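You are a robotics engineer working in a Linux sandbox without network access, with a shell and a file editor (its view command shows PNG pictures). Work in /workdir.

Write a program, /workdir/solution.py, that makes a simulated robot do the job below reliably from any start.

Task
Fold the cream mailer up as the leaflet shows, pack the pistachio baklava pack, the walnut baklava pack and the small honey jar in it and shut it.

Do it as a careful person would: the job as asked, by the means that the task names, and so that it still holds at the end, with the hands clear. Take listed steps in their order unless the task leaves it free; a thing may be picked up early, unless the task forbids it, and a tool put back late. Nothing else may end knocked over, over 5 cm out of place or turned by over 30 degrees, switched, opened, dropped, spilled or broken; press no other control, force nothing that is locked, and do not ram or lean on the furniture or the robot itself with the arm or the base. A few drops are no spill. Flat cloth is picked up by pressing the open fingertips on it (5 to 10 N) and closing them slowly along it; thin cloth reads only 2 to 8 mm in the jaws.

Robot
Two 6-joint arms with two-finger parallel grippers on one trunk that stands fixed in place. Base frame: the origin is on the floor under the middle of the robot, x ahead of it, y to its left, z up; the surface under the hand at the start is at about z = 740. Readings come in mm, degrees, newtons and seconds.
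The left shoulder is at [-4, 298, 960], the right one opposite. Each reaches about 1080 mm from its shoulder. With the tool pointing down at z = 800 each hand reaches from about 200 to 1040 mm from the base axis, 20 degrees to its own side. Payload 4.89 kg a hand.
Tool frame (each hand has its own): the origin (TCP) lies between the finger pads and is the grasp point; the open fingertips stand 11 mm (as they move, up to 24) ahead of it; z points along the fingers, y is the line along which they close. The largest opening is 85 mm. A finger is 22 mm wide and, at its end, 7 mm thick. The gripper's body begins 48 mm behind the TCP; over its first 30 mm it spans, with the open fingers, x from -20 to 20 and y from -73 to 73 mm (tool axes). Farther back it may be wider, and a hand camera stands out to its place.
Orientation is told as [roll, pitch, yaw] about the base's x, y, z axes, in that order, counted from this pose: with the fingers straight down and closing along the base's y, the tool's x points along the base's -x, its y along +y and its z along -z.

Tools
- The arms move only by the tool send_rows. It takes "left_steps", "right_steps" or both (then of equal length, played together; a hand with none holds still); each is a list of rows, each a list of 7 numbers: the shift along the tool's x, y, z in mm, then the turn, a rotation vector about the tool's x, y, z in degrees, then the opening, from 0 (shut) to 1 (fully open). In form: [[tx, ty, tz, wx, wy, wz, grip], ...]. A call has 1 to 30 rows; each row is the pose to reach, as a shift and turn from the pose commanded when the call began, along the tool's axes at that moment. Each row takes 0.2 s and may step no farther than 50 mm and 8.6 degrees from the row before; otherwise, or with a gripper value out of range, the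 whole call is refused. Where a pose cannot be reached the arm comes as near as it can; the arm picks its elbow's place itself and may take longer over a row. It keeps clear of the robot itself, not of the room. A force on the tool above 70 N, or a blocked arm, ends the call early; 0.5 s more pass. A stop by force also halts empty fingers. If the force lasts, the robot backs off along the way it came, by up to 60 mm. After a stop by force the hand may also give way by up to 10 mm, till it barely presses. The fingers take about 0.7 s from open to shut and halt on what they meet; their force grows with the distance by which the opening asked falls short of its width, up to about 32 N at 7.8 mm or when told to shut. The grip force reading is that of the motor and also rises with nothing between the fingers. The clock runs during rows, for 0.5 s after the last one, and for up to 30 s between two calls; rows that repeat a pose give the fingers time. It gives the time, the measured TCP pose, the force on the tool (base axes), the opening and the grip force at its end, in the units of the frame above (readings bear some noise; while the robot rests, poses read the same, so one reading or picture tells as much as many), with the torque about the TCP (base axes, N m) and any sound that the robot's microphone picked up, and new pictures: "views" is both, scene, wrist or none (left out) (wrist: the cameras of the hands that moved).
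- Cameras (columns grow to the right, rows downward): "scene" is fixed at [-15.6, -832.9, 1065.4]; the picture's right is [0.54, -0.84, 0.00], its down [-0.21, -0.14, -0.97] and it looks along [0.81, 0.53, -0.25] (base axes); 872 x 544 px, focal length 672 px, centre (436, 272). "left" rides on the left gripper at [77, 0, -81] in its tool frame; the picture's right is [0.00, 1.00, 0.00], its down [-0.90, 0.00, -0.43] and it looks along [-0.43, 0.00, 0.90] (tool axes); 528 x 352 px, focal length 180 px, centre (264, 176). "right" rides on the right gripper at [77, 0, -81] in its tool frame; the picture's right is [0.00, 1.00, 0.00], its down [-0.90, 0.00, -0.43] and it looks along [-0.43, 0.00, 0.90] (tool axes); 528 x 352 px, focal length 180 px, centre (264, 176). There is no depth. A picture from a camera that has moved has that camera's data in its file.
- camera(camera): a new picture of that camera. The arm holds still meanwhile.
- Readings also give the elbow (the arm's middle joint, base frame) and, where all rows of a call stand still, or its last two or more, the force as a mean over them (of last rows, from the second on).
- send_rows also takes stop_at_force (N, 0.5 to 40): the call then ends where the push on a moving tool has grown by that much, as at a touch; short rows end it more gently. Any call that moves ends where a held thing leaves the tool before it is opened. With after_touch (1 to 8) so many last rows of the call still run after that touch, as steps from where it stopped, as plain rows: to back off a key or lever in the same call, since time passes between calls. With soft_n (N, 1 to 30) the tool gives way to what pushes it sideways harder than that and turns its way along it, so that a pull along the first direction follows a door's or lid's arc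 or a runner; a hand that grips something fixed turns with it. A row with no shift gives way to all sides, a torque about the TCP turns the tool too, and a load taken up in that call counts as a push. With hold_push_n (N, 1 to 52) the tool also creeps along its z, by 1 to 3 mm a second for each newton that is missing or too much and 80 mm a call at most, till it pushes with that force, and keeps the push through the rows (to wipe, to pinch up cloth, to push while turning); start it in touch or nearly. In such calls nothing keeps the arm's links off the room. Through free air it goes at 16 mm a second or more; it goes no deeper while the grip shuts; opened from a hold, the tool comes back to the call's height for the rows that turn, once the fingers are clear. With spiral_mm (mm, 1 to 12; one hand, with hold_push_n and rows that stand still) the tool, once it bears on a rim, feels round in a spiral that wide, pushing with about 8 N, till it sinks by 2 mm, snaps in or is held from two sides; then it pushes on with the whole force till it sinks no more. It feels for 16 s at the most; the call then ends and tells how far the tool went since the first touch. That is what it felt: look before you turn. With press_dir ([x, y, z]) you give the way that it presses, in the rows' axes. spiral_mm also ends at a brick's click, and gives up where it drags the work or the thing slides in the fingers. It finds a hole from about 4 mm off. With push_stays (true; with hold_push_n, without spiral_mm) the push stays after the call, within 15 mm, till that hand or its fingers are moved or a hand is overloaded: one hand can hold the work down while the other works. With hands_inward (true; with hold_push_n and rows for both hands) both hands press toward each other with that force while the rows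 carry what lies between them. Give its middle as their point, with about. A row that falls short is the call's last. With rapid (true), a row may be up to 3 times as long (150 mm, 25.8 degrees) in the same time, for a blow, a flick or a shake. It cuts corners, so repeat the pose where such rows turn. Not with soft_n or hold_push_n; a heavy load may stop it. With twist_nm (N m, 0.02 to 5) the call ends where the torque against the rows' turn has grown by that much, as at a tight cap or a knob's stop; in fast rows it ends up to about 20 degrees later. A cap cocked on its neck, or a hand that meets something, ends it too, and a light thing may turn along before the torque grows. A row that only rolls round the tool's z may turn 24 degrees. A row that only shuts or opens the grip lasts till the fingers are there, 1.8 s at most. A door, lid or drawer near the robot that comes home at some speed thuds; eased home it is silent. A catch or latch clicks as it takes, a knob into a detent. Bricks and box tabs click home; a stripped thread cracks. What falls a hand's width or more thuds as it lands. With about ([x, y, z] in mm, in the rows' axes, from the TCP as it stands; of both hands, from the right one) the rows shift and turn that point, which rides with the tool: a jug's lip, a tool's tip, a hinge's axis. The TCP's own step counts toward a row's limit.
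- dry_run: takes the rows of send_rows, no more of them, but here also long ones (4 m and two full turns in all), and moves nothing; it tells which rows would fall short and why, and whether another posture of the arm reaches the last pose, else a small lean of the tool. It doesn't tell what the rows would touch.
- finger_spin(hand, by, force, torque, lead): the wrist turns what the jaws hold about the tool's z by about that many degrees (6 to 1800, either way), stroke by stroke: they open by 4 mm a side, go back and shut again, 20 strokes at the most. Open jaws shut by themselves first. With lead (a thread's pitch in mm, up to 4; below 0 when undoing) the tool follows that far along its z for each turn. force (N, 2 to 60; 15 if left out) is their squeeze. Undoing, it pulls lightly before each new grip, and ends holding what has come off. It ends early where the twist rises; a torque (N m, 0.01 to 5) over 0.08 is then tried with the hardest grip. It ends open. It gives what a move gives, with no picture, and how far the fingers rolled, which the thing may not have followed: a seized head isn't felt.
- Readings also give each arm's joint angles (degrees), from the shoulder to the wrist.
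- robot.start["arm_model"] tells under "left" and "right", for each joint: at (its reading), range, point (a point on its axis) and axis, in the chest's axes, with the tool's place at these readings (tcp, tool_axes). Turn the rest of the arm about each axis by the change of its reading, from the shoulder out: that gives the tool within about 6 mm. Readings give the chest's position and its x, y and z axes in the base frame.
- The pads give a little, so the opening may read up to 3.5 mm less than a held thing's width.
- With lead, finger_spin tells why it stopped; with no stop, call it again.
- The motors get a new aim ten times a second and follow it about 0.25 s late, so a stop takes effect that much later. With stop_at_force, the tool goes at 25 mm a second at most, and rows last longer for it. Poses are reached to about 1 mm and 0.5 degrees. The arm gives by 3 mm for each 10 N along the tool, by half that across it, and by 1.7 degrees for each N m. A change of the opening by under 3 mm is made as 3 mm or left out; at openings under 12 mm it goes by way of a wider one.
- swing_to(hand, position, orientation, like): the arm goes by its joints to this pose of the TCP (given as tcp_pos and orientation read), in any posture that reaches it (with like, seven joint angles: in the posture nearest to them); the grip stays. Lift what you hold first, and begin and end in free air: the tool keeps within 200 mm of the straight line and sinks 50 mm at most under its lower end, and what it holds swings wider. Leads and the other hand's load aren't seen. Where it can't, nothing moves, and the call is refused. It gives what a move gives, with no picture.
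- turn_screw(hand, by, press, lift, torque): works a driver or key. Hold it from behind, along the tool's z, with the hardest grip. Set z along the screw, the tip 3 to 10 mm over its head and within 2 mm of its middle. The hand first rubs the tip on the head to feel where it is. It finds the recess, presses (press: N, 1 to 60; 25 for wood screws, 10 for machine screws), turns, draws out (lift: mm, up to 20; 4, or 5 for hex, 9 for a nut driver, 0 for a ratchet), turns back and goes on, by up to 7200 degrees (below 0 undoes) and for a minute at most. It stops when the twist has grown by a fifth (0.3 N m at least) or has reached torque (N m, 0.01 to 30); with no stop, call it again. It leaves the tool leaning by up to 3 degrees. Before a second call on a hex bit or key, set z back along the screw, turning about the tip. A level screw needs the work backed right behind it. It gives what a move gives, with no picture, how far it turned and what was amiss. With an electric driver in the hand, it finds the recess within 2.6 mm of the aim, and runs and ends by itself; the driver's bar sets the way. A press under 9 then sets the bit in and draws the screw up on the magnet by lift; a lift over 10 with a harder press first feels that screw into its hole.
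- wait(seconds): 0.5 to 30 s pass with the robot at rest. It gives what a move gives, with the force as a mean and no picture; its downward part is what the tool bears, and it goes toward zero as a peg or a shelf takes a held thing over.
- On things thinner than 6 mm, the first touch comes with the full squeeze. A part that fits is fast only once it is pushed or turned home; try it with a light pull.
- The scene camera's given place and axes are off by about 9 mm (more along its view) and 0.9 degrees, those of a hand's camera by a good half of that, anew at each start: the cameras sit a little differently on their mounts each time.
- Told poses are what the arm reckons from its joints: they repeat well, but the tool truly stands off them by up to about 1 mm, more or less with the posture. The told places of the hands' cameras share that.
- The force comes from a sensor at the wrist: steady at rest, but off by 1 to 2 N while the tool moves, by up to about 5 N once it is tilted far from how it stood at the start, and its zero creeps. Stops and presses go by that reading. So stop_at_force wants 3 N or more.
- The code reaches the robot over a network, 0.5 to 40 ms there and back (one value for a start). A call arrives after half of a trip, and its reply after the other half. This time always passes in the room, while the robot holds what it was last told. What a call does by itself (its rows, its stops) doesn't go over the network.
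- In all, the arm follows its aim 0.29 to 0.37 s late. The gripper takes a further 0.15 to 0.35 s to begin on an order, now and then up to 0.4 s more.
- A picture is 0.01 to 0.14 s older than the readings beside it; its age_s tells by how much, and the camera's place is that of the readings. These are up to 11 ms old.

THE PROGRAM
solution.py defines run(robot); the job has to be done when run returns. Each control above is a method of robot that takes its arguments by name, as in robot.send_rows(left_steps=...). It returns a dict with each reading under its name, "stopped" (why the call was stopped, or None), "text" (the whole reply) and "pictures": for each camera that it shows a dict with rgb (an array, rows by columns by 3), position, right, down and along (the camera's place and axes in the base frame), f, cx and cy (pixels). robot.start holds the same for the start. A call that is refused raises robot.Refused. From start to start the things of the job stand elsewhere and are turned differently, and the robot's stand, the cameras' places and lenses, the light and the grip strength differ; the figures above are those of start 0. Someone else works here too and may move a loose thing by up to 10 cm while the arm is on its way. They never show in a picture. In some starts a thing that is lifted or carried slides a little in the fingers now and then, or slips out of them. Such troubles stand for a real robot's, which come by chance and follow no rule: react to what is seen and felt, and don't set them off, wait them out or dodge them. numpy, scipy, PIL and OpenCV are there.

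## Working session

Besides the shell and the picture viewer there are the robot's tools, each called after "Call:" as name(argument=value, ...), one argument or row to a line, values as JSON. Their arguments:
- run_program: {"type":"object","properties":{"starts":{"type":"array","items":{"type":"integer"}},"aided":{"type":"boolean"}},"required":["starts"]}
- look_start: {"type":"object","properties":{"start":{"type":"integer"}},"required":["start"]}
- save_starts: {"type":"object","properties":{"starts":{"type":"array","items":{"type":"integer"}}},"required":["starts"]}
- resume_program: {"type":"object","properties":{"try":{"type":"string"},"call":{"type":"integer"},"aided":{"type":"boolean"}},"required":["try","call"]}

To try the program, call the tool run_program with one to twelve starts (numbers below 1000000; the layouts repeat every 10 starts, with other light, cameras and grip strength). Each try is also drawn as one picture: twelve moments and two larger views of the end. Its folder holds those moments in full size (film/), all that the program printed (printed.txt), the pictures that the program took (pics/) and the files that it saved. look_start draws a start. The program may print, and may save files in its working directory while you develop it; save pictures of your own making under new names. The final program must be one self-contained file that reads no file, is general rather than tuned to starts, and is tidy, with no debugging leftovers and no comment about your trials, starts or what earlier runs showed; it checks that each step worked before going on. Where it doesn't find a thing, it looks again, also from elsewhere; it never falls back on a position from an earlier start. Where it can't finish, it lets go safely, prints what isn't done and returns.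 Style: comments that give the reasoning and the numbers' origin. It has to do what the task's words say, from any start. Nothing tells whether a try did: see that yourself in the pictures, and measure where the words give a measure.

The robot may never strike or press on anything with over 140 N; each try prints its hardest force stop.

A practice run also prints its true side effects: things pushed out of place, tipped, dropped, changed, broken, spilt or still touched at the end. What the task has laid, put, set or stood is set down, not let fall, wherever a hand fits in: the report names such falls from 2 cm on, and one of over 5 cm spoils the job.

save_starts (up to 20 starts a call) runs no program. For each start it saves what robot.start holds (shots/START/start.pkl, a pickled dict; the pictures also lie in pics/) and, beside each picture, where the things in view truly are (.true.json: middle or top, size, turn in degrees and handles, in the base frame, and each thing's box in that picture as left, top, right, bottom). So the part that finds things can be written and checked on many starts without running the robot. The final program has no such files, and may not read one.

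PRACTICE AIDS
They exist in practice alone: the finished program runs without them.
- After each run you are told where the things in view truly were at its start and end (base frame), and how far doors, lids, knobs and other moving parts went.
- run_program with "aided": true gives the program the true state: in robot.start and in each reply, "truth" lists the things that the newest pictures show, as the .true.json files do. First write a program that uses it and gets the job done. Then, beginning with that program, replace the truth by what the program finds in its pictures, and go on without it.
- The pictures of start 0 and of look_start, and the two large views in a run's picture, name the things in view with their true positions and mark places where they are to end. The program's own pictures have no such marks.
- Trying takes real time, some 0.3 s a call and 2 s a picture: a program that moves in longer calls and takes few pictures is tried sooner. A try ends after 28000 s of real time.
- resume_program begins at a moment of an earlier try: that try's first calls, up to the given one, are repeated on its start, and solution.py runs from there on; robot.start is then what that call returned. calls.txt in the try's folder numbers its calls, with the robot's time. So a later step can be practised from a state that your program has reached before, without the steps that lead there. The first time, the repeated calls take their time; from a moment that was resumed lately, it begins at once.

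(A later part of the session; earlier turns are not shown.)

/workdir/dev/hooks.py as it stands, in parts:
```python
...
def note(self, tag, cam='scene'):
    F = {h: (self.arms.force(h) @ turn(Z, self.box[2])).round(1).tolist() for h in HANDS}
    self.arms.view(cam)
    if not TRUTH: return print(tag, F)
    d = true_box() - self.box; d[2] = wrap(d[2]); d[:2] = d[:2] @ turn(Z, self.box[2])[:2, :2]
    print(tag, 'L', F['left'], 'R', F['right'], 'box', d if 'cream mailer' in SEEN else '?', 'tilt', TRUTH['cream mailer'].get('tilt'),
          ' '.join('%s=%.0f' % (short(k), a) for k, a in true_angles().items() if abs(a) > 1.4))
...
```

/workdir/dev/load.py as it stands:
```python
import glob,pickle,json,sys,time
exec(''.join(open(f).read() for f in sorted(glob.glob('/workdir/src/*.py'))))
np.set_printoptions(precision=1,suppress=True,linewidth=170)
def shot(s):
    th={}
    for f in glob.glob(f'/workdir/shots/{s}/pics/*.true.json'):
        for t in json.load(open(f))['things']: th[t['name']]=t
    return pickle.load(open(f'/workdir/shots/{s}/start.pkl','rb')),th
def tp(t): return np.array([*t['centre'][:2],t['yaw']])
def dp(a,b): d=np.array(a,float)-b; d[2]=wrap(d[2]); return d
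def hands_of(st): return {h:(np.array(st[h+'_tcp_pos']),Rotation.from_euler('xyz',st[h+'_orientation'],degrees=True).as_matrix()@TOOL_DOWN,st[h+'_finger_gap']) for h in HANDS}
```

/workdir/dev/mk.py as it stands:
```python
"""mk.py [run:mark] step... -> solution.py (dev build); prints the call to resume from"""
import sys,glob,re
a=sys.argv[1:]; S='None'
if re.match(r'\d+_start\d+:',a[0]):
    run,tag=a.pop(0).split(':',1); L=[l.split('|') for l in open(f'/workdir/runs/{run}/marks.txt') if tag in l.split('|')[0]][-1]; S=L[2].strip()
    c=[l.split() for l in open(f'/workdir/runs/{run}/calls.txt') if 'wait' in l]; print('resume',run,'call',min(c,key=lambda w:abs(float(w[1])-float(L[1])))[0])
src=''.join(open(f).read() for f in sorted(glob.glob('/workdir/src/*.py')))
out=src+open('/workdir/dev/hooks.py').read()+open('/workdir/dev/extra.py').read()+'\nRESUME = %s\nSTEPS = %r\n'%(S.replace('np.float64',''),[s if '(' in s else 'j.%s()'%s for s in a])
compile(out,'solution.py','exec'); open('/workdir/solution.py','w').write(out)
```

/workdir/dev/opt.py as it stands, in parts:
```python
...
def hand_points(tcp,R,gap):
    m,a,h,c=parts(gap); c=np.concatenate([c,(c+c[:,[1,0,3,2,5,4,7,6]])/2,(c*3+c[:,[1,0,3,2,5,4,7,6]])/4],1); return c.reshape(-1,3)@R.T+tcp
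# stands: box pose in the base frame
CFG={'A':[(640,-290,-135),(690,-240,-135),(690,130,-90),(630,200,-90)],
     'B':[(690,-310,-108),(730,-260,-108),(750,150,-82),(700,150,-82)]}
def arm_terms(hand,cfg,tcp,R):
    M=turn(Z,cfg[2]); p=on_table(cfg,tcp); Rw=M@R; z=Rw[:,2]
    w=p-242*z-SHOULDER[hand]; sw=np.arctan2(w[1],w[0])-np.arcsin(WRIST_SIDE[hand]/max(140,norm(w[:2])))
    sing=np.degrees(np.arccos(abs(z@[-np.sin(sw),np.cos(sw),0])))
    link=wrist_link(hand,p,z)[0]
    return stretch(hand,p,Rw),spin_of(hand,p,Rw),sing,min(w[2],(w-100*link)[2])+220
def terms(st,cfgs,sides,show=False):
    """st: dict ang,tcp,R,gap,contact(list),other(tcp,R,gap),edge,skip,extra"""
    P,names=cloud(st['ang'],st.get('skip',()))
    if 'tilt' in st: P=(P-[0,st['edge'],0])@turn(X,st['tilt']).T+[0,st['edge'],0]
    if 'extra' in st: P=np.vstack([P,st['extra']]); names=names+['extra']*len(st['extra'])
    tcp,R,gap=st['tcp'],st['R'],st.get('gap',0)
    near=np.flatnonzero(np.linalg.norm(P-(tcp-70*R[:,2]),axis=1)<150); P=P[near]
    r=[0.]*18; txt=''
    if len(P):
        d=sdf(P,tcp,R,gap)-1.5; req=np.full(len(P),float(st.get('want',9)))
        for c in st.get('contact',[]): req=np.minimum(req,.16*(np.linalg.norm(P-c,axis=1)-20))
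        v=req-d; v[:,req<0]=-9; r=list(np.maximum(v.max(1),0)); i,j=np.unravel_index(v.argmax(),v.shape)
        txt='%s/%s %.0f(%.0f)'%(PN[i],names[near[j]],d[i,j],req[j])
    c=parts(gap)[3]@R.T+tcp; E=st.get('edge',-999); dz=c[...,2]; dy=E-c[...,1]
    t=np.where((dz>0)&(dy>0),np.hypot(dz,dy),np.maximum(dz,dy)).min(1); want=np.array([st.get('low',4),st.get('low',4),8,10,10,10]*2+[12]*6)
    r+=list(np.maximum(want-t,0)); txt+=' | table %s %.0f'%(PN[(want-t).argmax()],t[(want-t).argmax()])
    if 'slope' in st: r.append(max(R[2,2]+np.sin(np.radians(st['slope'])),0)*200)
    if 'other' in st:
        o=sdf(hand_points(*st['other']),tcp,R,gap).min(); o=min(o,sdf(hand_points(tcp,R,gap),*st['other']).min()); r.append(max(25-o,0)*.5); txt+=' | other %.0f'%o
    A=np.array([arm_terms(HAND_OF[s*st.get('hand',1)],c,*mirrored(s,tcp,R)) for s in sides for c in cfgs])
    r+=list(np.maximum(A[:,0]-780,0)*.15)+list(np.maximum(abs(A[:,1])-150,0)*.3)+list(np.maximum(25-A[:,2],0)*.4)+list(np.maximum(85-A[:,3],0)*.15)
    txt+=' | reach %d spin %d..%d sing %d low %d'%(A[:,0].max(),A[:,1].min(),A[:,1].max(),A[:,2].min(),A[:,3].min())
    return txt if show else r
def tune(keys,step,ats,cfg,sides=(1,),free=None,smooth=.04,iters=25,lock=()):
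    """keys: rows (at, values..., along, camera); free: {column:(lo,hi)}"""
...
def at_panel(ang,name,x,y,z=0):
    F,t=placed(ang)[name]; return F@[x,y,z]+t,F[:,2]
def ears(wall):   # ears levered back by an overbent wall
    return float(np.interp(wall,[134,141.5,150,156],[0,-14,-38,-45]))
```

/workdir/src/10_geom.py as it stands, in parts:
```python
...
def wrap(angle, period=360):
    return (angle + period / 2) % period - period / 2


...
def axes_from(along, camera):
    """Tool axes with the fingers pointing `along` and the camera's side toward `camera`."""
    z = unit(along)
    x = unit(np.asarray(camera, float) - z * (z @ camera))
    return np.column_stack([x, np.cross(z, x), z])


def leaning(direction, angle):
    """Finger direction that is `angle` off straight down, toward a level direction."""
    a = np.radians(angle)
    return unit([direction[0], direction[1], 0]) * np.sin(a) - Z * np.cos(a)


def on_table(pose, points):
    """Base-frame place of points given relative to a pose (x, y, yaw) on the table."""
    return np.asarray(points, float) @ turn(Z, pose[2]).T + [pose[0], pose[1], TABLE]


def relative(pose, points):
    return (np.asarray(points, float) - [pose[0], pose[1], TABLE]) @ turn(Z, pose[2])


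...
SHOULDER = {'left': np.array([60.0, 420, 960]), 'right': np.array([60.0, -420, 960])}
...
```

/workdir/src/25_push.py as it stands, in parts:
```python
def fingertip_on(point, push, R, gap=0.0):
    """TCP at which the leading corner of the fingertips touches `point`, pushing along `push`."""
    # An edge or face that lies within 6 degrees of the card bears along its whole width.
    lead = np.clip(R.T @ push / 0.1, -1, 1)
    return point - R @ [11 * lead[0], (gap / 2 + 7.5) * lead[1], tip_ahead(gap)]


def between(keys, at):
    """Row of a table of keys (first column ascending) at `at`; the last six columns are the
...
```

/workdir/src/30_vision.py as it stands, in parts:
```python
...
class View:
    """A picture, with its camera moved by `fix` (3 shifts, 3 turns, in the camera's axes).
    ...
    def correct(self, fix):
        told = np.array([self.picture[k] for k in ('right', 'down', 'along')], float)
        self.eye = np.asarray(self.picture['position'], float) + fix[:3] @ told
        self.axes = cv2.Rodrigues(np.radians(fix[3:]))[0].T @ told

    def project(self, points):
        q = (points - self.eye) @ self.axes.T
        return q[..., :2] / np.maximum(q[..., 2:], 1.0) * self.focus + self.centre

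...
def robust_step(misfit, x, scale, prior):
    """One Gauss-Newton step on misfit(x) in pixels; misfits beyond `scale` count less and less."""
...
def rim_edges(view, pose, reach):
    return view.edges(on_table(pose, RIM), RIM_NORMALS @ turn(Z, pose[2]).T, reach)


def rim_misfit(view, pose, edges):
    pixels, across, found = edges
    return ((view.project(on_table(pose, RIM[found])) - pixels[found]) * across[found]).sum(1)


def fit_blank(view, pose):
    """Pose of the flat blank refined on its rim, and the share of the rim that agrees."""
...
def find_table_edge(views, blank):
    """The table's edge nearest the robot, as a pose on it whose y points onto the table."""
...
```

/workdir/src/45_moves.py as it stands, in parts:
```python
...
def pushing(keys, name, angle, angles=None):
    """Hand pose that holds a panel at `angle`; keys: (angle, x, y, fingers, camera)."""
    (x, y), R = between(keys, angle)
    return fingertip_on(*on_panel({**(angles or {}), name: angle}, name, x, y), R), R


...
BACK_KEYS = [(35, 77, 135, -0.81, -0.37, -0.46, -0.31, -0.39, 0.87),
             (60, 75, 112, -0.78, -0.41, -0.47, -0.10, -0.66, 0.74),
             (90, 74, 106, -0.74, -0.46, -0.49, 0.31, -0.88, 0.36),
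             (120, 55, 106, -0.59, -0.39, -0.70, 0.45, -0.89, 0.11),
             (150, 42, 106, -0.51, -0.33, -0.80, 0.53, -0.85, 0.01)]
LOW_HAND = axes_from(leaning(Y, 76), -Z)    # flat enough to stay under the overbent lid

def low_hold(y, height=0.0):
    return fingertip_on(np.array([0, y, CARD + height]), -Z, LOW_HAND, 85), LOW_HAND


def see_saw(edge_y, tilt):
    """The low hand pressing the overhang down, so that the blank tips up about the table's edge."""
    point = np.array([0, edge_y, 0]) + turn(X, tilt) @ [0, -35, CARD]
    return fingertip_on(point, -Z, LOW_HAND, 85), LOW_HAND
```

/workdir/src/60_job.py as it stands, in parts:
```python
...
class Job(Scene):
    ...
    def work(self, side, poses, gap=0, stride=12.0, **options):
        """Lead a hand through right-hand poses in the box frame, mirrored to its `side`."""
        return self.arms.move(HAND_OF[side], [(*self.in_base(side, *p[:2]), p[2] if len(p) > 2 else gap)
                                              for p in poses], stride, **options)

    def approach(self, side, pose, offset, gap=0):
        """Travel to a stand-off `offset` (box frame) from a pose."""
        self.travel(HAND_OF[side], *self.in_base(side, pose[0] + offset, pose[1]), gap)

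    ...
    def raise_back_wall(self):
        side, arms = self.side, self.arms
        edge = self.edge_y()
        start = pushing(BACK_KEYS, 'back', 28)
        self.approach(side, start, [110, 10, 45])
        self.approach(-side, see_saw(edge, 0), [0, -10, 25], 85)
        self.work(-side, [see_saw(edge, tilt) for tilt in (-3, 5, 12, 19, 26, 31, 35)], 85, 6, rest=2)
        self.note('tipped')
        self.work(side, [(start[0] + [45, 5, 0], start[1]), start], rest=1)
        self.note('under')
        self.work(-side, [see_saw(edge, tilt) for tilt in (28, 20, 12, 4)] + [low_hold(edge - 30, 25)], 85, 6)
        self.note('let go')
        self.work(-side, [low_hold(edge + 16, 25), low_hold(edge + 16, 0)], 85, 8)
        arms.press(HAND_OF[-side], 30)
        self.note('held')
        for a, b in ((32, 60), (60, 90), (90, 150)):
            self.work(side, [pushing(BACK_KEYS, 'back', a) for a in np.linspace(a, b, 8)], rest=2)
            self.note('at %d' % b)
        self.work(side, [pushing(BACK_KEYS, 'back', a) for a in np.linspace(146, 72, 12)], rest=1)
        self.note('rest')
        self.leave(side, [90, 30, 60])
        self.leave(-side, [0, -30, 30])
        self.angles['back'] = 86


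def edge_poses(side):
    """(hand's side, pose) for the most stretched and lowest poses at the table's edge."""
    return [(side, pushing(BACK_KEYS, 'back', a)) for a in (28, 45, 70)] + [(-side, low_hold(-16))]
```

Call:
resume_program(
  try="012_start8",
  call=15,
  aided=true,
)

```text
start 8: the program ran to its end; ended at 91 s after 43 calls; force stops 0; side effects: gift box front is still touched; picture: runs/014_start8/film.png
truly, at the start (base frame, mm): cream mailer middle [699.0, -322.0, 741.0], turned -126.0 degrees; pistachio baklava pack middle [934.0, -87.0, 754.0], turned -95.0 degrees; cream mailer inside top [702.0, -324.0, 743.0], turned -126.0 degrees; walnut baklava pack middle [978.0, -278.0, 754.0], turned -11.0 degrees; small honey jar middle [618.0, -639.0, 756.0], turned -164.0 degrees; cream mailer right front ear middle [562.0, -365.0, 741.0], turned to -0.0 degrees (shut 90.0, open 0.0); cream mailer right inner wall middle [587.0, -477.0, 741.0], turned to 0.0 degrees (shut 90.0, open 0.0); cream mailer right wall top middle [607.0, -450.0, 741.0], turned to 0.0 degrees (shut 90.0, open 0.0); cream mailer right outer wall middle [626.0, -422.0, 741.0], turned to -0.0 degrees (shut 90.0, open 0.0); cream mailer left front ear middle [697.0, -178.0, 741.0], turned to -0.0 degrees (shut 90.0, open 0.0); cream mailer front wall middle [629.0, -271.0, 741.0], turned to 0.0 degrees (shut 90.0, open 0.0); cream mailer right back ear middle [701.0, -465.0, 741.0], turned to 0.0 degrees (shut 90.0, open 0.0); cream mailer left wall top middle [791.0, -194.0, 741.0], turned to 0.0 degrees (shut 90.0, open 0.0); cream mailer left inner wall middle [811.0, -167.0, 741.0], turned to 0.0 degrees (shut 90.0, open 0.0); cream mailer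 left outer wall middle [772.0, -221.0, 741.0], turned to -0.0 degrees (shut 90.0, open 0.0)
truly, at the end (base frame, mm): cream mailer middle [581.0, -227.0, 733.0], turned -133.0 degrees; pistachio baklava pack middle [934.0, -87.0, 754.0], turned -95.0 degrees; cream mailer inside top [584.0, -230.0, 735.0], turned -133.0 degrees; walnut baklava pack middle [978.0, -278.0, 754.0], turned -11.0 degrees; small honey jar middle [618.0, -639.0, 756.0], turned -164.0 degrees; cream mailer back wall middle [641.0, -281.0, 763.0], turned to 21.8 degrees (shut 90.0, open 0.0); cream mailer right lid wing middle [621.0, -405.0, 814.0], turned to 1.3 degrees (shut 90.0, open 0.0); cream mailer front wall middle [519.0, -170.0, 712.0], turned to -1.6 degrees (shut 90.0, open 0.0); cream mailer right back ear middle [562.0, -365.0, 763.0], turned to 0.0 degrees (shut 90.0, open 0.0); cream mailer right outer wall middle [497.0, -318.0, 734.0], turned to 0.1 degrees (shut 90.0, open 0.0); cream mailer left back ear middle [718.0, -196.0, 761.0], turned to 0.0 degrees (shut 90.0, open 0.0); cream mailer lid middle [692.0, -328.0, 812.0], turned to 0.4 degrees (shut 90.0, open 0.0); cream mailer left outer wall middle [666.0, -136.0, 732.0], turned to 0.1 degrees (shut 90.0, open 0.0); cream mailer right wall top middle [474.0, -343.0, 734.0], turned to 0.0 degrees (shut 90.0, open 0.0); cream mailer right front ear middle [442.0, -255.0, 714.0], turned to 0.1 degrees (shut 90.0, open 0.0); cream mailer left wall top middle [689.0, -111.0, 731.0], turned to 0.0 degrees (shut 90.0, open 0.0)
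truly, parts that move: cream mailer right front ear turns from 90 (shut) to 0 (open) degrees: -0 at the start, -0 to 0.1 on the way, 0.1 at the end; cream mailer right inner wall turns from 90 (shut) to 0 (open) degrees: 0 at the start, -0.1 to 0 on the way, -0 at the end; cream mailer right wall top turns from 90 (shut) to 0 (open) degrees: 0 at the start, 0 to 0.1 on the way, 0 at the end; cream mailer right outer wall turns from 90 (shut) to 0 (open) degrees: -0 at the start, -0 to 0.1 on the way, 0.1 at the end; cream mailer left front ear turns from 90 (shut) to 0 (open) degrees: -0 at the start, -0 to -0 on the way, 0 at the end; cream mailer front wall turns from 90 (shut) to 0 (open) degrees: 0 at the start, -5.8 to 0 on the way, -1.6 at the end; cream mailer right back ear turns from 90 (shut) to 0 (open) degrees: 0 at the start, 0 to 0.1 on the way, 0 at the end; cream mailer left wall top turns from 90 (shut) to 0 (open) degrees: 0 at the start, 0 to 0 on the way, 0 at the end
place [ 630.1 -280.3 -135.1] 1 [81.4 35.6 46.9]
  change [-69.5  41.4  -9.1]
  agreed 0.1525974025974026
  change [-18.6   8.4   2.8]
  agreed 0.17532467532467533
  change [-6.8  3.4  1.7]
  agreed 0.16233766233766234
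  change [-3.4  1.6  1. ]
  agreed 0.15584415584415584
  change [-0.8  0.3  0.4]
   ! stopped in row 3 (right hand): the held thing left the tool; the commanded pose is now the measured one
slid [ 0.6 -0.  -0.5] -33.68876264157586 -31.134055007647945
edge L [-0.4, -0.0, -0.6] R [0.2, -0.4, -0.2] box [ 0.3 -0.7 -0.4] tilt 0 
tipped L [-0.1, -0.7, 0.8] R [0.9, -0.3, -1.1] box [ 0.4 -9.2 -0.4] tilt 37 
under L [0.2, -0.8, 0.5] R [0.2, 0.1, -1.0] box [ 1.1 -9.9 -0.4] tilt 36 
let go L [0.2, -0.2, -1.2] R [0.3, 0.3, -1.4] box [ -0.8 -33.2   2.6] tilt 22 wR=2
held L [-0.2, -2.2, 28.8] R [0.3, 0.4, -0.9] box [ -1.2 -53.8   4.6] tilt 24 front=-6
at 60 L [-0.6, -7.6, 28.9] R [0.3, 0.4, -1.6] box [ -1.9 -55.9   5.6] tilt 24 back=5 lid=4 front=-6 wR=7
at 90 L [-0.6, -9.5, 28.6] R [0.8, 1.5, -1.5] box [ -1.9 -55.9   4.6] tilt 25 back=19 lid=11 front=-4 wR=9
at 150 L [-0.7, -9.4, 29.1] R [0.5, 2.0, 0.9] box [ -1.9 -55.9   4.6] tilt 25 back=56 lid=7 front=-4
rest L [-0.9, -8.8, 28.9] R [0.0, -0.6, -0.9] box [ -1.9 -55.9   4.6] tilt 24 back=23 front=-5
done L [-0.1, 0.2, -0.8] R [0.2, 0.4, -1.0] box [ -1.7 -72.9   2.6] tilt 13 back=22 front=-2
```

```bash
cd /workdir; python3 - <<'E'
s=open('src/60_job.py').read()
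a=s.index("        start = pushing(BACK_KEYS"); b=s.index("        self.work(-side, [low_hold(edge + 16, 25)")
s=s[:a]+'''        self.approach(side, UNDER_WING, [60, 10, 40])
        self.approach(-side, see_saw(edge, 0), [0, -10, 25], 85)
        self.work(side, [(UNDER_WING[0] + [50, 10, 0], UNDER_WING[1])])
        self.work(-side, [see_saw(edge, tilt) for tilt in (-3, 5, 12, 17, 20)], 85, 6, rest=1)
        self.note('tipped')
        self.work(side, [UNDER_WING], rest=1)
        self.note('under')
        self.work(-side, [see_saw(edge, tilt) for tilt in (16, 12, 8)] + [low_hold(edge - 30, 25)], 85, 6)
        self.note('let go')
'''+s[b:]
s=s.replace("for a, b in ((32, 60), (60, 90), (90, 150)):","for a, b in ((32, 40), (42, 60), (60, 90), (90, 150)):")
s=s.replace("return [(side, pushing(BACK_KEYS, 'back', a)) for a in (28, 45, 70)] + [(-side, low_hold(-16))]",
 "return [(side, pushing(BACK_KEYS, 'back', a)) for a in (35, 70)] + [\n        (side, (UNDER_WING[0] + [50, 10, 0], UNDER_WING[1])), (-side, low_hold(-16))]")
open('src/60_job.py','w').write(s)
s=open('src/45_moves.py').read()
s=s.replace("LOW_HAND = ","""SPATULA = between(BACK_KEYS, 0)[1]
# Only the tip goes under at first: tipped by over 20 degrees, the free blank would slide off.
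UNDER_WING = fingertip_on(np.array([110, 185, 5]), -Z, SPATULA), SPATULA
LOW_HAND = """)
open('src/45_moves.py','w').write(s)
E
python3 dev/mk.py "014_start8:note('edge" raise_back_wall "j.note('done')"
```

```text
resume 014_start8 call 34
```

View /workdir/runs/014_start8/film.png

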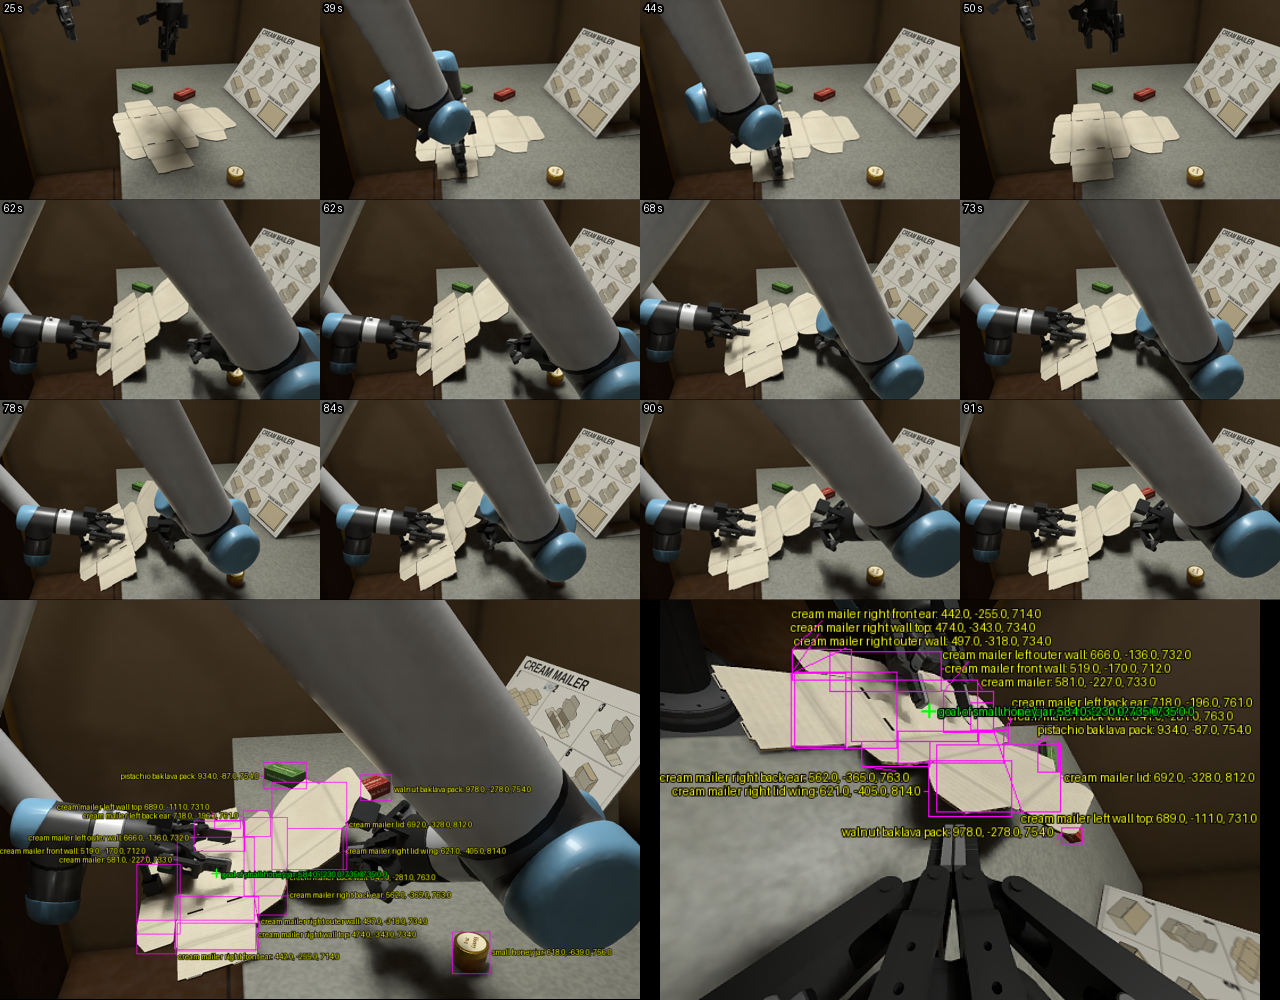

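Call:
resume_program(
  try="014_start8",
  call=34,
  aided=true,
)

```text
start 8: the program ran to its end; ended at 94 s after 27 calls; force stops 0; side effects: none; picture: runs/015_start8/film.png
truly, at the start (base frame, mm): cream mailer middle [699.0, -322.0, 741.0], turned -126.0 degrees; pistachio baklava pack middle [934.0, -87.0, 754.0], turned -95.0 degrees; cream mailer inside top [702.0, -324.0, 743.0], turned -126.0 degrees; walnut baklava pack middle [978.0, -278.0, 754.0], turned -11.0 degrees; small honey jar middle [618.0, -639.0, 756.0], turned -164.0 degrees; cream mailer right front ear middle [562.0, -365.0, 741.0], turned to -0.0 degrees (shut 90.0, open 0.0); cream mailer right inner wall middle [587.0, -477.0, 741.0], turned to 0.0 degrees (shut 90.0, open 0.0); cream mailer right wall top middle [607.0, -450.0, 741.0], turned to 0.0 degrees (shut 90.0, open 0.0); cream mailer right outer wall middle [626.0, -422.0, 741.0], turned to -0.0 degrees (shut 90.0, open 0.0); cream mailer left front ear middle [697.0, -178.0, 741.0], turned to -0.0 degrees (shut 90.0, open 0.0); cream mailer front wall middle [629.0, -271.0, 741.0], turned to 0.0 degrees (shut 90.0, open 0.0); cream mailer right back ear middle [701.0, -465.0, 741.0], turned to 0.0 degrees (shut 90.0, open 0.0); cream mailer left wall top middle [791.0, -194.0, 741.0], turned to 0.0 degrees (shut 90.0, open 0.0); cream mailer left inner wall middle [811.0, -167.0, 741.0], turned to 0.0 degrees (shut 90.0, open 0.0); cream mailer left outer wall middle [772.0, -221.0, 741.0], turned to -0.0 degrees (shut 90.0, open 0.0)
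truly, at the end (base frame, mm): cream mailer middle [622.0, -270.0, 741.0], turned -135.0 degrees; pistachio baklava pack middle [934.0, -87.0, 754.0], turned -95.0 degrees; cream mailer inside top [625.0, -273.0, 743.0], turned -135.0 degrees; walnut baklava pack middle [978.0, -278.0, 754.0], turned -11.0 degrees; small honey jar middle [636.0, -553.0, 756.0], turned -164.0 degrees; cream mailer front wall middle [560.0, -209.0, 741.0], turned to -0.2 degrees (shut 90.0, open 0.0); cream mailer right lid wing middle [611.0, -406.0, 853.0], turned to 7.9 degrees (shut 90.0, open 0.0); cream mailer back wall middle [670.0, -318.0, 770.0], turned to 68.4 degrees (shut 90.0, open 0.0); cream mailer right front ear middle [480.0, -292.0, 741.0], turned to 0.1 degrees (shut 90.0, open 0.0); cream mailer left front ear middle [641.0, -128.0, 741.0], turned to 0.0 degrees (shut 90.0, open 0.0); cream mailer right back ear middle [589.0, -399.0, 768.0], turned to -1.1 degrees (shut 90.0, open 0.0); cream mailer right outer wall middle [535.0, -358.0, 742.0], turned to 0.1 degrees (shut 90.0, open 0.0); cream mailer left outer wall middle [709.0, -182.0, 742.0], turned to 0.1 degrees (shut 90.0, open 0.0); cream mailer lid middle [686.0, -334.0, 852.0], turned to 9.1 degrees (shut 90.0, open 0.0); cream mailer left back ear middle [750.0, -236.0, 768.0], turned to -1.1 degrees (shut 90.0, open 0.0); cream mailer right wall top middle [511.0, -383.0, 742.0], turned to 0.0 degrees (shut 90.0, open 0.0)
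truly, parts that move: cream mailer right front ear turns from 90 (shut) to 0 (open) degrees: -0 at the start, -0 to 0.1 on the way, 0.1 at the end; cream mailer right inner wall turns from 90 (shut) to 0 (open) degrees: 0 at the start, -0.1 to 0 on the way, -0 at the end; cream mailer right wall top turns from 90 (shut) to 0 (open) degrees: 0 at the start, 0 to 0.1 on the way, 0 at the end; cream mailer right outer wall turns from 90 (shut) to 0 (open) degrees: -0 at the start, -0 to 0.1 on the way, 0.1 at the end; cream mailer left front ear turns from 90 (shut) to 0 (open) degrees: -0 at the start, -0 to -0 on the way, 0 at the end; cream mailer front wall turns from 90 (shut) to 0 (open) degrees: 0 at the start, -0.2 to 0 on the way, -0.2 at the end; cream mailer right back ear turns from 90 (shut) to 0 (open) degrees: 0 at the start, -10.9 to 0.1 on the way, -1.1 at the end; cream mailer left wall top turns from 90 (shut) to 0 (open) degrees: 0 at the start, 0 to 0 on the way, 0 at the end
tipped L [-0.4, -0.3, 0.8] R [4.1, -2.5, 24.7] box [ 0.3 -2.1 -0.4] tilt 19 
under L [0.4, -0.3, 1.0] R [8.1, 1.7, 24.0] box [ 1.  -2.8 -0.4] tilt 19 
let go L [-0.1, 0.1, -0.9] R [8.0, 1.9, 24.3] box [ 0.3 -2.1  0.6] tilt 13 
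held L [0.0, -1.6, 30.3] R [7.6, 3.6, 22.4] box [ 0.3 -0.7 -0.4] tilt 0 wR=11 lid=7 back=11
at 40 L [-4.7, -6.8, 29.8] R [2.4, 4.8, -2.2] box [-3.2 -4.3  0.6] tilt 0 wR=10 lid=16 back=34
at 60 L [-4.7, -6.5, 29.5] R [1.1, 4.8, -1.1] box [-2.5 -3.6  0.6] tilt 0 wR=8 lid=10 back=56
at 90 L [-4.2, -6.5, 29.4] R [0.8, 3.5, 0.6] box [-2.5 -3.6  0.6] tilt 0 wR=8 lid=9 back=85
at 150 L [-4.2, -6.1, 29.4] R [4.6, 5.3, 5.7] box [-2.5 -3.6  0.6] tilt 0 wR=8 beR=-11 lid=10 back=140 beL=-11
rest L [-3.5, -5.6, 29.2] R [-0.2, -0.2, -1.1] box [-2.5 -3.6  0.6] tilt 0 wR=8 lid=9 back=70
done L [0.1, 0.1, -0.7] R [0.1, -0.4, -1.1] box [ -1.  -13.4   0.6] tilt 0 wR=8 lid=9 back=68
```

```bash
cd /workdir; cut -c1-200 runs/011_start8/printed.txt | head -60; cat runs/011_start8/calls.txt | tail -50 | cut -c1-100 | awk '{printf "%s:%s:%s  ", $1,$2,$3}'; ls runs/015_start8/pics | head -30
```

```text
120 F [-0.4, -3.0, 0.1] None [('front wall', 118.9)] [712.0, -328.0, 741.0] -136.0
135 F [-0.1, -3.1, 1.9] None [('front wall', 134.0)] [712.0, -328.0, 741.0] -136.0
  rel F [0.0, -0.1, 0.5] None [('front wall', 70.2)] [712.0, -328.0, 741.0] -136.0
150 F [-1.2, -8.8, 4.6] None [('front wall', 141.5), ('right front ear', -13.7), ('left front ear', -13.7)] [719.0, -332.0, 741.0] -140.0
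  rel F [-0.1, -0.1, 0.6] None [('front wall', 77.4)] [720.0, -332.0, 741.0] -140.0
160 F [-1.1, -9.0, 6.0] None [('front wall', 143.0), ('right front ear', -17.3), ('left front ear', -17.3)] [728.0, -337.0, 741.0] -146.0
  rel F [-0.0, -0.2, 0.8] None [('front wall', 81.0), ('right front ear', -3.8), ('left front ear', -3.8)] [728.0, -337.0, 741.0] -146.0
170 F [0.6, -10.9, 12.4] None [('front wall', 147.5), ('right front ear', -28.3), ('left front ear', -28.3), ('left outer wall', 1.4)] [730.0, -338.0, 741.0] -147.0
  rel F [-0.1, -0.4, 0.5] None [('front wall', 84.1), ('right front ear', -10.6), ('left front ear', -10.6), ('left outer wall', 1.0)] [730.0, -338.0, 741.0] -147.0
177 F [0.3, -13.0, 17.1] None [('front wall', 149.7), ('right front ear', -37.9), ('left front ear', -37.9)] [731.0, -338.0, 741.0] -148.0
  rel F [-0.1, -0.1, 0.7] None [('front wall', 86.5), ('right front ear', -16.5), ('left front ear', -16.5)] [731.0, -338.0, 741.0] -148.0
1:0.1:s  2:2.7:s  3:4.0:s  4:5.5:s  5:7.3:s  6:10.4:s  7:12.2:s  8:13.7:s  9:15.2:s  10:16.7:s  11:18.3:s  12:20.0:s  13:21.7:s  14:23.5:s  15:25.4:s  16:27.5:s  17:29.6:s  18:31.8:s  19:33.9:s  20:36.2:s  21:38.2:s  22:40.5:s  23:42.6:s  24:44.9:s  25:46.9:s  26:67.5:s  27:67.5:s  28:67.6:s  29:68.6:s  30:69.8:s  31:70.8:s  32:72.6:s  33:75.2:s  34:78.0:s  35:79.9:s  36:83.4:s  37:85.7:s  38:88.1:s  39:91.8:s  40:94.0:s  41:96.9:s  42:100.8:s  43:103.0:s  44:106.1:s  45:110.2:s  46:112.5:s  47:115.7:s  48:120.0:s  052_scene.json
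052_scene.png
054_scene.json
054_scene.png
056_scene.json
056_scene.png
059_scene.json
059_scene.png
061_scene.json
061_scene.png
063_scene.json
063_scene.png
065_scene.json
065_scene.png
067_scene.json
067_scene.png
069_scene.json
069_scene.png
074_scene.json
074_scene.png
```

View /workdir/runs/015_start8/film.png

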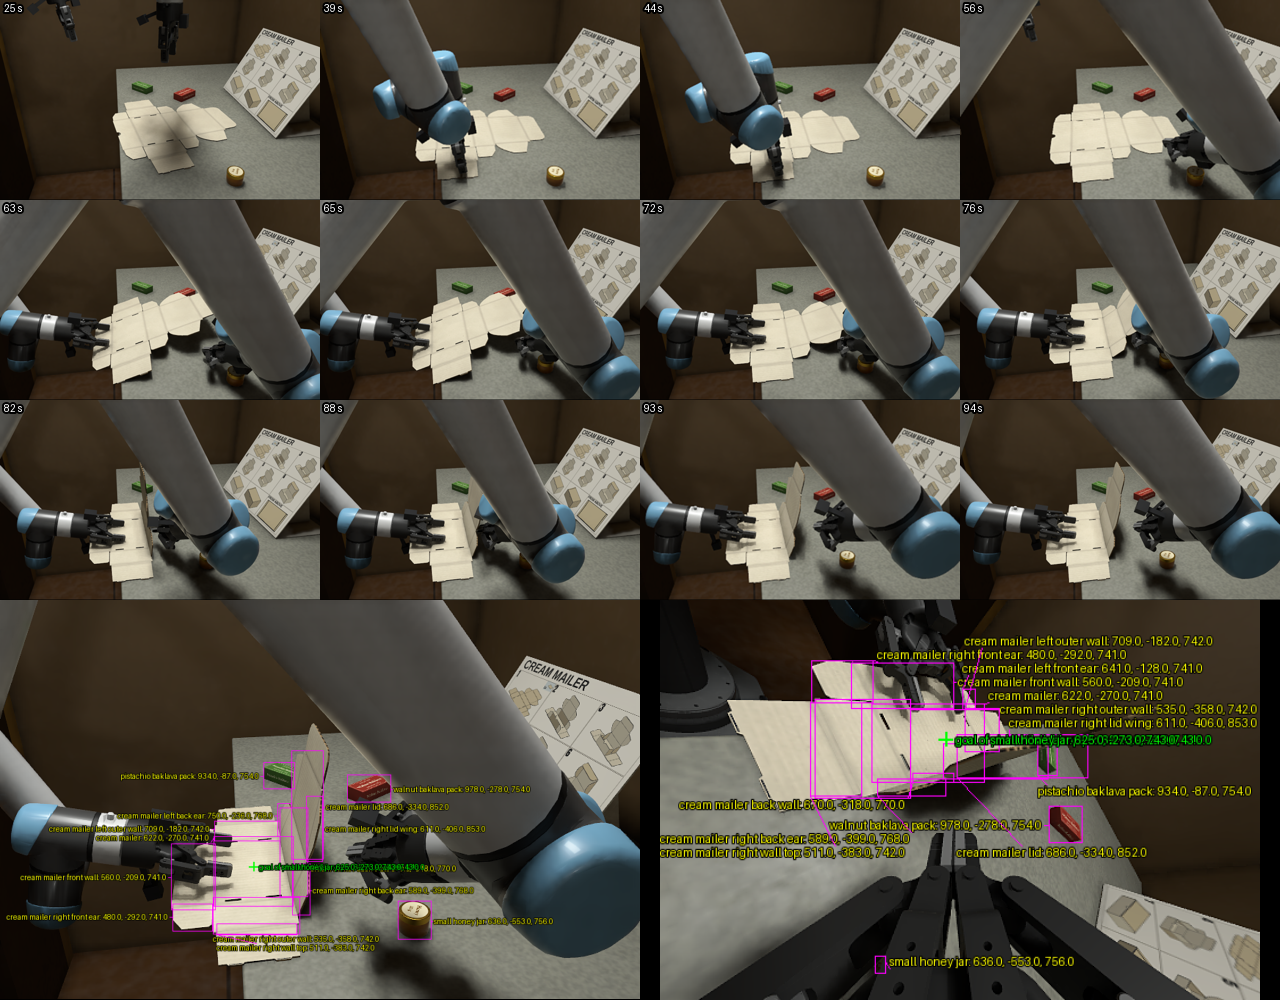

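```bash
cd /workdir; cat dev/e6.py dev/e7.py; cat > dev/t6.py <<'E'
exec(open('/workdir/dev/load.py').read())
for s in range(10):
    st,th=shot(s); b=tp(th['cream mailer']); ey=-135 if s in (0,1,3,4,5,8) else -90
    f=np.array([b[0],b[1],ey])
    print(s,'box',b,'|',' '.join('%s %s %d'%(n[:6],relative(f,np.array(t['centre']))[:2].round(0),wrap(t['yaw']-ey,180)) for n,t in th.items() if not n.startswith('cream')),'| L',relative(f,SHOULDER['left'])[:2].round(0),'R',relative(f,SHOULDER['right'])[:2].round(0))
E
python3 dev/t6.py
```

```text
def run(robot):
    b = Bot(robot); keep = {'start': robot.start, 'views': []}
    c, M = b.mailer(); t = c + M @ np.array([0, 60, 0])
    near = 'left' if c[1] > 0 else 'right'; far = 'right' if c[1] > 0 else 'left'
    home = {h: b.cmd[h] for h in HANDS}
    sg = {'left': 1, 'right': -1}
    park = {h: (np.array([400, 450 * sg[h], 1050.]), R0) for h in HANDS}
    b.go(far, [park[far]])
    for h, L in ((near, [(400, 0, 0), (330, 0, 80), (300, 0, -80), (230, 15, 0)]), (far, [(400, 15, 0), (330, 20, 70), (330, 20, -70)])):
        for d, tilt, spin in L:
            p, R = view_pose(h, t, d, tilt, spin)
            r = b.go(h, [(p, R, 1)] * 3, views='wrist')
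            keep['views'].append((h, r['pictures'][h], b.pose(h)))
            if c[0] > 790: print(h, posture(h, p, R)[:2], b.joints(h)[5], posture(h, p, R)[2][0], r[h + '_elbow'], b.pose(h)[0] - p)
        b.go(h, [park[h]])
    keep['truth'] = b.truth; keep['scene'] = b.cam('scene')
    pickle.dump(keep, open('keep.pkl', 'wb'))
def run(robot):
    b = Bot(robot); b.cam('scene'); b.grip = {h: 0 for h in HANDS}
    c, M = b.mailer(); W, H = 'left', 'right'
    P = lambda x, y, z: c + M @ np.array([x, y, z])
    def T(o, z, t=50, x=-25):
        R = frame(lean(M @ Y, t), -M @ Y)
        return (P(x, -56.5 - o, z) - R @ np.array([-11, 0, 24.]), R, 0)
    def A(a, r, t=30):
        s = np.radians(a); n = np.array([0, -np.sin(s), -np.cos(s)]); d = np.array([0, -np.cos(s), np.sin(s)])
        R = frame(lean(M @ Y, t), -M @ Y); k = R.T @ M @ -n
        return (P(-25, -56.5, 1.5) + M @ (d * r + 1.5 * n) - R @ np.array([11 * np.clip(k[0] / .1, -1, 1), 0, 24.]), R, 0)
    def show(tag):
        print(tag, 'F', np.round(M.T @ (np.array(b.last.get(W + '_mean force')) - f0), 1).tolist(), b.last['stopped'], list(b.angles().items()), b.truth['cream mailer']['centre'], b.truth['cream mailer']['yaw'])
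    p, R = b.pose(H); b.go(H, [(p + 20 * UP, R, 0)]); hold(b, H, P(45, 42, 3), frame(lean(-M @ X, 25), M @ X), 30, 30)
    b.go(W, [A(40, 52, 50)] * 4, step=15); f0 = np.array(b.last[W + '_mean force'])
    b.go(W, [A(a, 45, 50) for a in range(50, 120, 10)] + [A(120, 45, 40)] * 3, views='scene'); show(120)
    for a in (135, 150, 160, 170, 177):
        b.go(W, [A(q, 45, 30) for q in range(125, a, 8)] + [A(a, 45, 30)] * 3, views='scene', step=10); show(a)
        b.go(W, [A(q, 45, 30) for q in range(a, 50, -10)] + [A(50, 50, 50)] * 3, views='scene'); show('  rel')
        if a < 177: b.go(W, [A(q, 45, 40) for q in range(60, 125, 10)])
0 box [ 703. -388. -131.] | pistac [-315.  -86.] 75 walnut [-382.   93.] -67 small  [284. -97.] 68 | L [ -117. -1026.] R [ 477. -432.]
1 box [ 747. -359. -119.] | pistac [-276.   -3.] -61 walnut [-221.  120.] -42 small  [ 375. -106.] -45 | L [  -65. -1037.] R [ 529. -443.]
2 box [ 796.  337. -107.] | pistac [-211.  -54.] -10 walnut [-259.   62.] 87 small  [404. 167.] -90 | L [ -83. -736.] R [ 757. -736.]
3 box [ 660. -375. -128.] | pistac [-459.    4.] -37 walnut [-418.  183.] -55 small  [255. -21.] 29 | L [-138. -986.] R [ 456. -392.]
4 box [ 747. -294. -159.] | pistac [-263.   18.] 19 walnut [-294.  154.] -41 small  [332.  87.] 0 | L [ -19. -991.] R [ 575. -397.]
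5 box [ 705. -354. -163.] | pistac [-350.  -69.] 3 walnut [-296.   37.] -88 small  [293.  40.] 18 | L [  -91. -1003.] R [ 503. -409.]
6 box [ 781.  328. -118.] | pistac [-356.   81.] 80 walnut [-251.   25.] 12 small  [393.   5.] 4 | L [ -92. -721.] R [ 748. -721.]
7 box [787. 249. -83.] | pistac [-333.  -52.] 15 walnut [-370.  114.] 80 small  [306. -46.] 45 | L [-171. -727.] R [ 669. -727.]
8 box [ 699. -322. -126.] | pistac [-332.    0.] 40 walnut [-228.  166.] -56 small  [281. 167.] -29 | L [ -73. -977.] R [ 521. -383.]
9 box [746. 281. -82.] | pistac [-208.  185.] -86 walnut [-282.  -11.] 61 small  [271. -11.] -87 | L [-139. -686.] R [ 701. -686.]
```

```bash
cd /workdir; cat > dev/t7.py <<'E'
exec(open('/workdir/dev/load.py').read())
tiles=[]
for s in range(10):
    st,th=shot(s); b=tp(th['cream mailer']); H=hands_of(st)
    V=[]
    for c,p in st['pictures'].items():
        v=View(c,p,H); pose,ag=fit_blank(v,b)
        if ag>.25:
            x=np.zeros(6)
            for reach in (12,8,5,3,2):
                v.correct(x); e=rim_edges(v,b,reach)
                def mis(f): v.correct(f); return rim_misfit(v,b,e)
                for _ in range(3): x=robust_step(mis,x,reach/3,lambda f:f/np.array([9,9,9,.9,.9,.9]))
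            v.correct(x); V.append(v)
    e=find_table_edge(V,b)
    A=np.r_[on_table(e,[relative(e,on_table(b,np.zeros(3)))[0],32,0])[:2],e[2]]
    print(s,len(V),'A',A,'L',relative(A,SHOULDER['left'])[:2].round(0),'R',relative(A,SHOULDER['right'])[:2].round(0),' '.join('%s %s'%(n[:6],relative(A,np.array(t['centre']))[:2].round(0)) for n,t in th.items() if not n.startswith('cream')))
    v=[v for v in V if v.rgb.shape[1]>800][0]
    g=np.stack(np.meshgrid(np.arange(-750,750,4.),np.arange(700,-100,-4.)),-1); g=on_table(A,np.dstack([g,np.zeros(g.shape[:2])]))
    im=cv2.remap(v.rgb,v.project(g).astype(np.float32),None,cv2.INTER_LINEAR).astype(np.uint8)
    cv2.putText(im,str(s),(5,20),0,.7,(255,255,0),2); tiles.append(im)
tiles+= [np.zeros_like(tiles[0])]*2
cv2.imwrite('/workdir/view/tops.png',np.vstack([np.hstack(tiles[i:i+3]) for i in range(0,12,3)])[...,::-1])
E
python3 dev/t7.py
```

```text
0 2 A [ 611.1 -295.9 -135.1] L [-115. -896.] R [ 478. -301.] pistac [-315.   44.] walnut [-382.  223.] small  [284.  34.]Traceback (most recent call last):
  File "/workdir/dev/t7.py", line 18, in <module>
    v=[v for v in V if v.rgb.shape[1]>800][0]
      ~~~~~~~~~~~~~~~~~~~~~~~~~~~~~~~~~~~~^^^
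IndexError: list index out of range
```

View /workdir/view/tops.png

```text
The path /workdir/view/tops.png does not exist. Please provide a valid path.
```

```bash
cd /workdir; sed -i 's/if ag>.25:/if ag>.25 or c=="scene":/' dev/t7.py; python3 dev/t7.py
```

```text
0 3 A [ 611.2 -295.9 -135.1] L [-115. -896.] R [ 478. -301.] pistac [-314.   44.] walnut [-382.  223.] small  [284.  34.]
1 3 A [ 646.9 -259.3 -134.9] L [ -67. -895.] R [ 528. -302.] pistac [-276.  139.] walnut [-221.  261.] small  [375.  35.]
2 3 A [691.8 336.2 -89.5] L [ -89. -631.] R [ 751. -638.] pistac [-211.   52.] walnut [-258.  168.] small  [405. 268.]
3 3 A [ 596.9 -310.8 -135.5] L [-130. -897.] R [ 459. -299.] pistac [-459.   90.] walnut [-419.  270.] small  [255.  72.]
4 3 A [ 680.  -227.3 -134.9] L [ -21. -896.] R [ 574. -303.] pistac [-263.  113.] walnut [-294.  249.] small  [332. 181.]
5 3 A [ 630.3 -278.8 -135.2] L [ -87. -898.] R [ 504. -302.] pistac [-350.   36.] walnut [-296.  142.] small  [293. 147.]
6 3 A [691.8 327.6 -89.8] L [ -95. -631.] R [ 745. -635.] pistac [-356.  172.] walnut [-251.  115.] small  [393.  93.]
7 3 A [640.8 249.7 -90.3] L [-167. -582.] R [ 673. -578.] pistac [-333.   93.] walnut [-371.  258.] small  [306. 102.]
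8 3 A [ 643.  -265.7 -135.1] L [ -70. -897.] R [ 522. -302.] pistac [-332.   79.] walnut [-229.  245.] small  [281. 247.]
9 3 A [657.7 288.7 -95. ] L [ -79. -607.] R [ 758. -533.] pistac [-223.  255.] walnut [-280.   53.] small  [271. 101.]
```

View /workdir/view/tops.png

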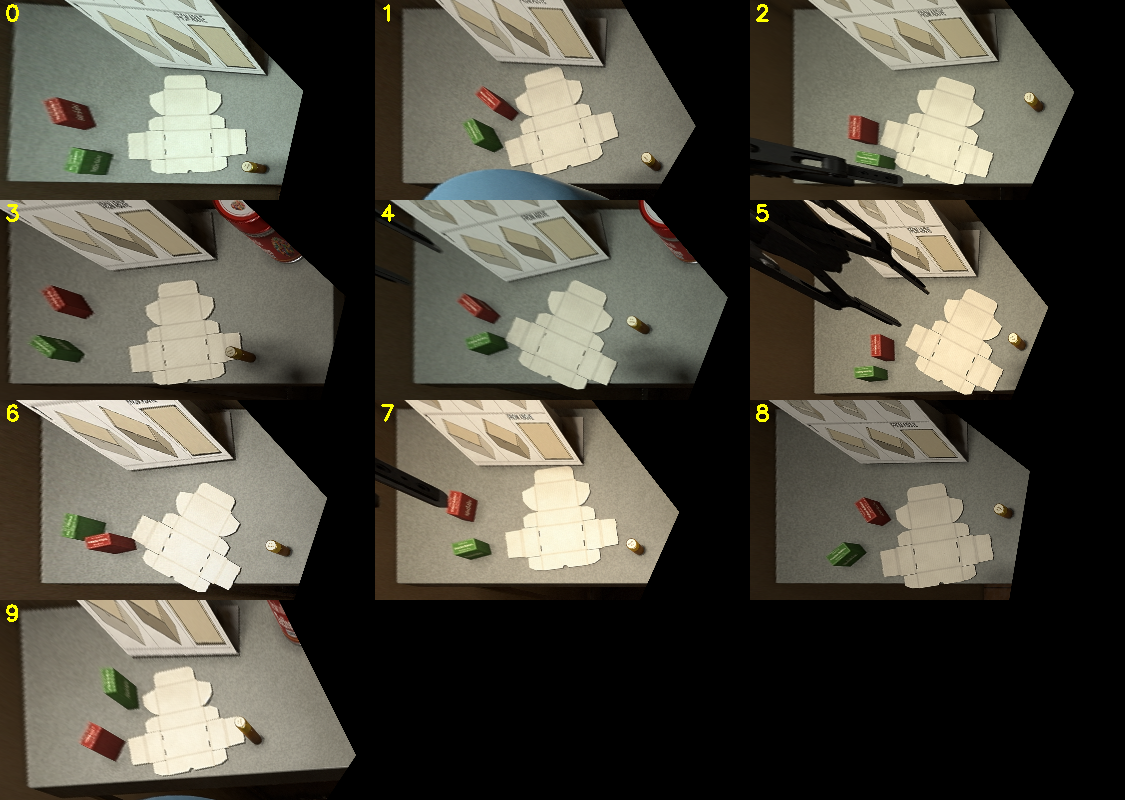

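```bash
cd /workdir; python3 - <<'E'
s=open('dev/opt.py').read()
s=s.replace("CFG={'A':[(640,-290,-135),(690,-240,-135),(690,130,-90),(630,200,-90)],","CFG={'A':[(600,-308,-135),(680,-227,-135),(692,270,-90),(641,230,-90)],")
s=s.replace("    if 'slope' in st:","""    q=hand_points(tcp,R,gap); out=(q[:,1]>-15)&((abs(q[:,0])>225)|((q[:,1]>150)&(abs(q[:,0])>190)))
    h=q[out,2].min() if out.any() else 99; r.append(max(45-h,0)); txt+=' things %.0f'%min(h,99)
    if 'slope' in st:""")
s=s.replace("min(w[2],(w-100*link)[2])+220","min([q[2]+220 for q in (w,w-100*link) if relative(cfg,q+SHOULDER[hand])[1]>-110]+[300])")
s=s.replace("list(np.maximum(85-A[:,3],0)*.15)","list(np.maximum(105-A[:,3],0)*.2)")
open('dev/opt.py','w').write(s)
E
cat > dev/o1.py <<'E'
exec(open('/workdir/dev/opt.py').read())
RH=axes_from(leaning(Y,47),-Z); HOLD=(fingertip_on(np.array([0,-16,3.]),-Z,RH,85),RH,85)
def step(K,a):
    (x,y),R=between(K,a); ang={'back':a,('back ear',1):ears(a),('back ear',-1):ears(a),('wing',1):np.interp(a,[20,40,55,75],[12,12,10,4]),'lid':np.interp(a,[20,60,125,150],[6,4,4,-26])}
    c,n=at_panel(ang,'back',x,y); return dict(ang=ang,tcp=fingertip_on(c,n,R),R=R,contact=[c],other=HOLD,edge=-30)
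K=[(20,100,170,-.65,-.4,-.62,0,-.57,.82)]+[list(k) for k in BACK_KEYS]
tune(K,step,range(20,156,5),'A',free={1:(35,115),2:(100,185)})
E
time python3 dev/o1.py
```

```text
cost 10.3
    (20, 115, 185, -0.84, 0.04, -0.54, -0.51, -0.36, 0.78),
    (35, 115, 152, -0.89, -0.15, -0.42, -0.28, -0.55, 0.79),
    (60, 89, 112, -0.86, -0.29, -0.42, -0.14, -0.67, 0.73),
    (90, 95, 100, -0.83, -0.37, -0.41, -0.02, -0.73, 0.68),
    (120, 53, 100, -0.72, -0.31, -0.62, 0.08, -0.92, 0.38),
    (150, 35, 100, -0.55, -0.24, -0.8, 0.27, -0.96, 0.1),
  25 pad/('wing', 1) 8(2) | table pad 31 things 47 | other 175 | reach 778 spin 57..89 sing 30 low 139
  35 inner/('wing', 1) 8(4) | table plug 45 things 45 | other 155 | reach 780 spin 32..69 sing 24 low 146
  45 inner/('wing', 1) 4(4) | table plug 47 things 47 | other 132 | reach 778 spin 25..61 sing 24 low 158
  55 inner/('wing', 1) 4(4) | table pad 36 things 44 | other 110 | reach 779 spin 20..52 sing 24 low 159
  65 back/('back ear', 1) 2(0) | table coupler 39 things 46 | other 95 | reach 780 spin 14..45 sing 24 low 156
  75 back/('back ear', 1) 4(1) | table coupler 37 things 51 | other 88 | reach 779 spin 10..39 sing 24 low 155
  85 link/('back ear', 1) 7(4) | table coupler 34 things 53 | other 81 | reach 779 spin 5..33 sing 25 low 153
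  95 link/('back ear', 1) 6(5) | table coupler 35 things 64 | other 71 | reach 779 spin 4..30 sing 27 low 161
 105 link/('back ear', 1) 7(5) | table pad 32 things 99 | other 58 | reach 778 spin 6..28 sing 31 low 181
 115 coupler/('back ear', 1) 14(8) | table pad 32 things 99 | other 47 | reach 776 spin 8..29 sing 36 low 198
 125 pad/back 15(-0) | table pad 30 things 99 | other 38 | reach 777 spin 8..27 sing 40 low 210
 135 pad/back 17(-0) | table pad 28 things 99 | other 31 | reach 779 spin 7..24 sing 45 low 220
 145 pad/back 17(-0) | table pad 24 things 99 | other 25 | reach 780 spin 6..21 sing 50 low 227
 155 coupler/('back ear', 1) 9(9) | table pad 19 things 99 | other 20 | reach 779 spin 5..20 sing 53 low 226
real	0m30.249s
user	0m28.975s
sys	0m1.343s
```

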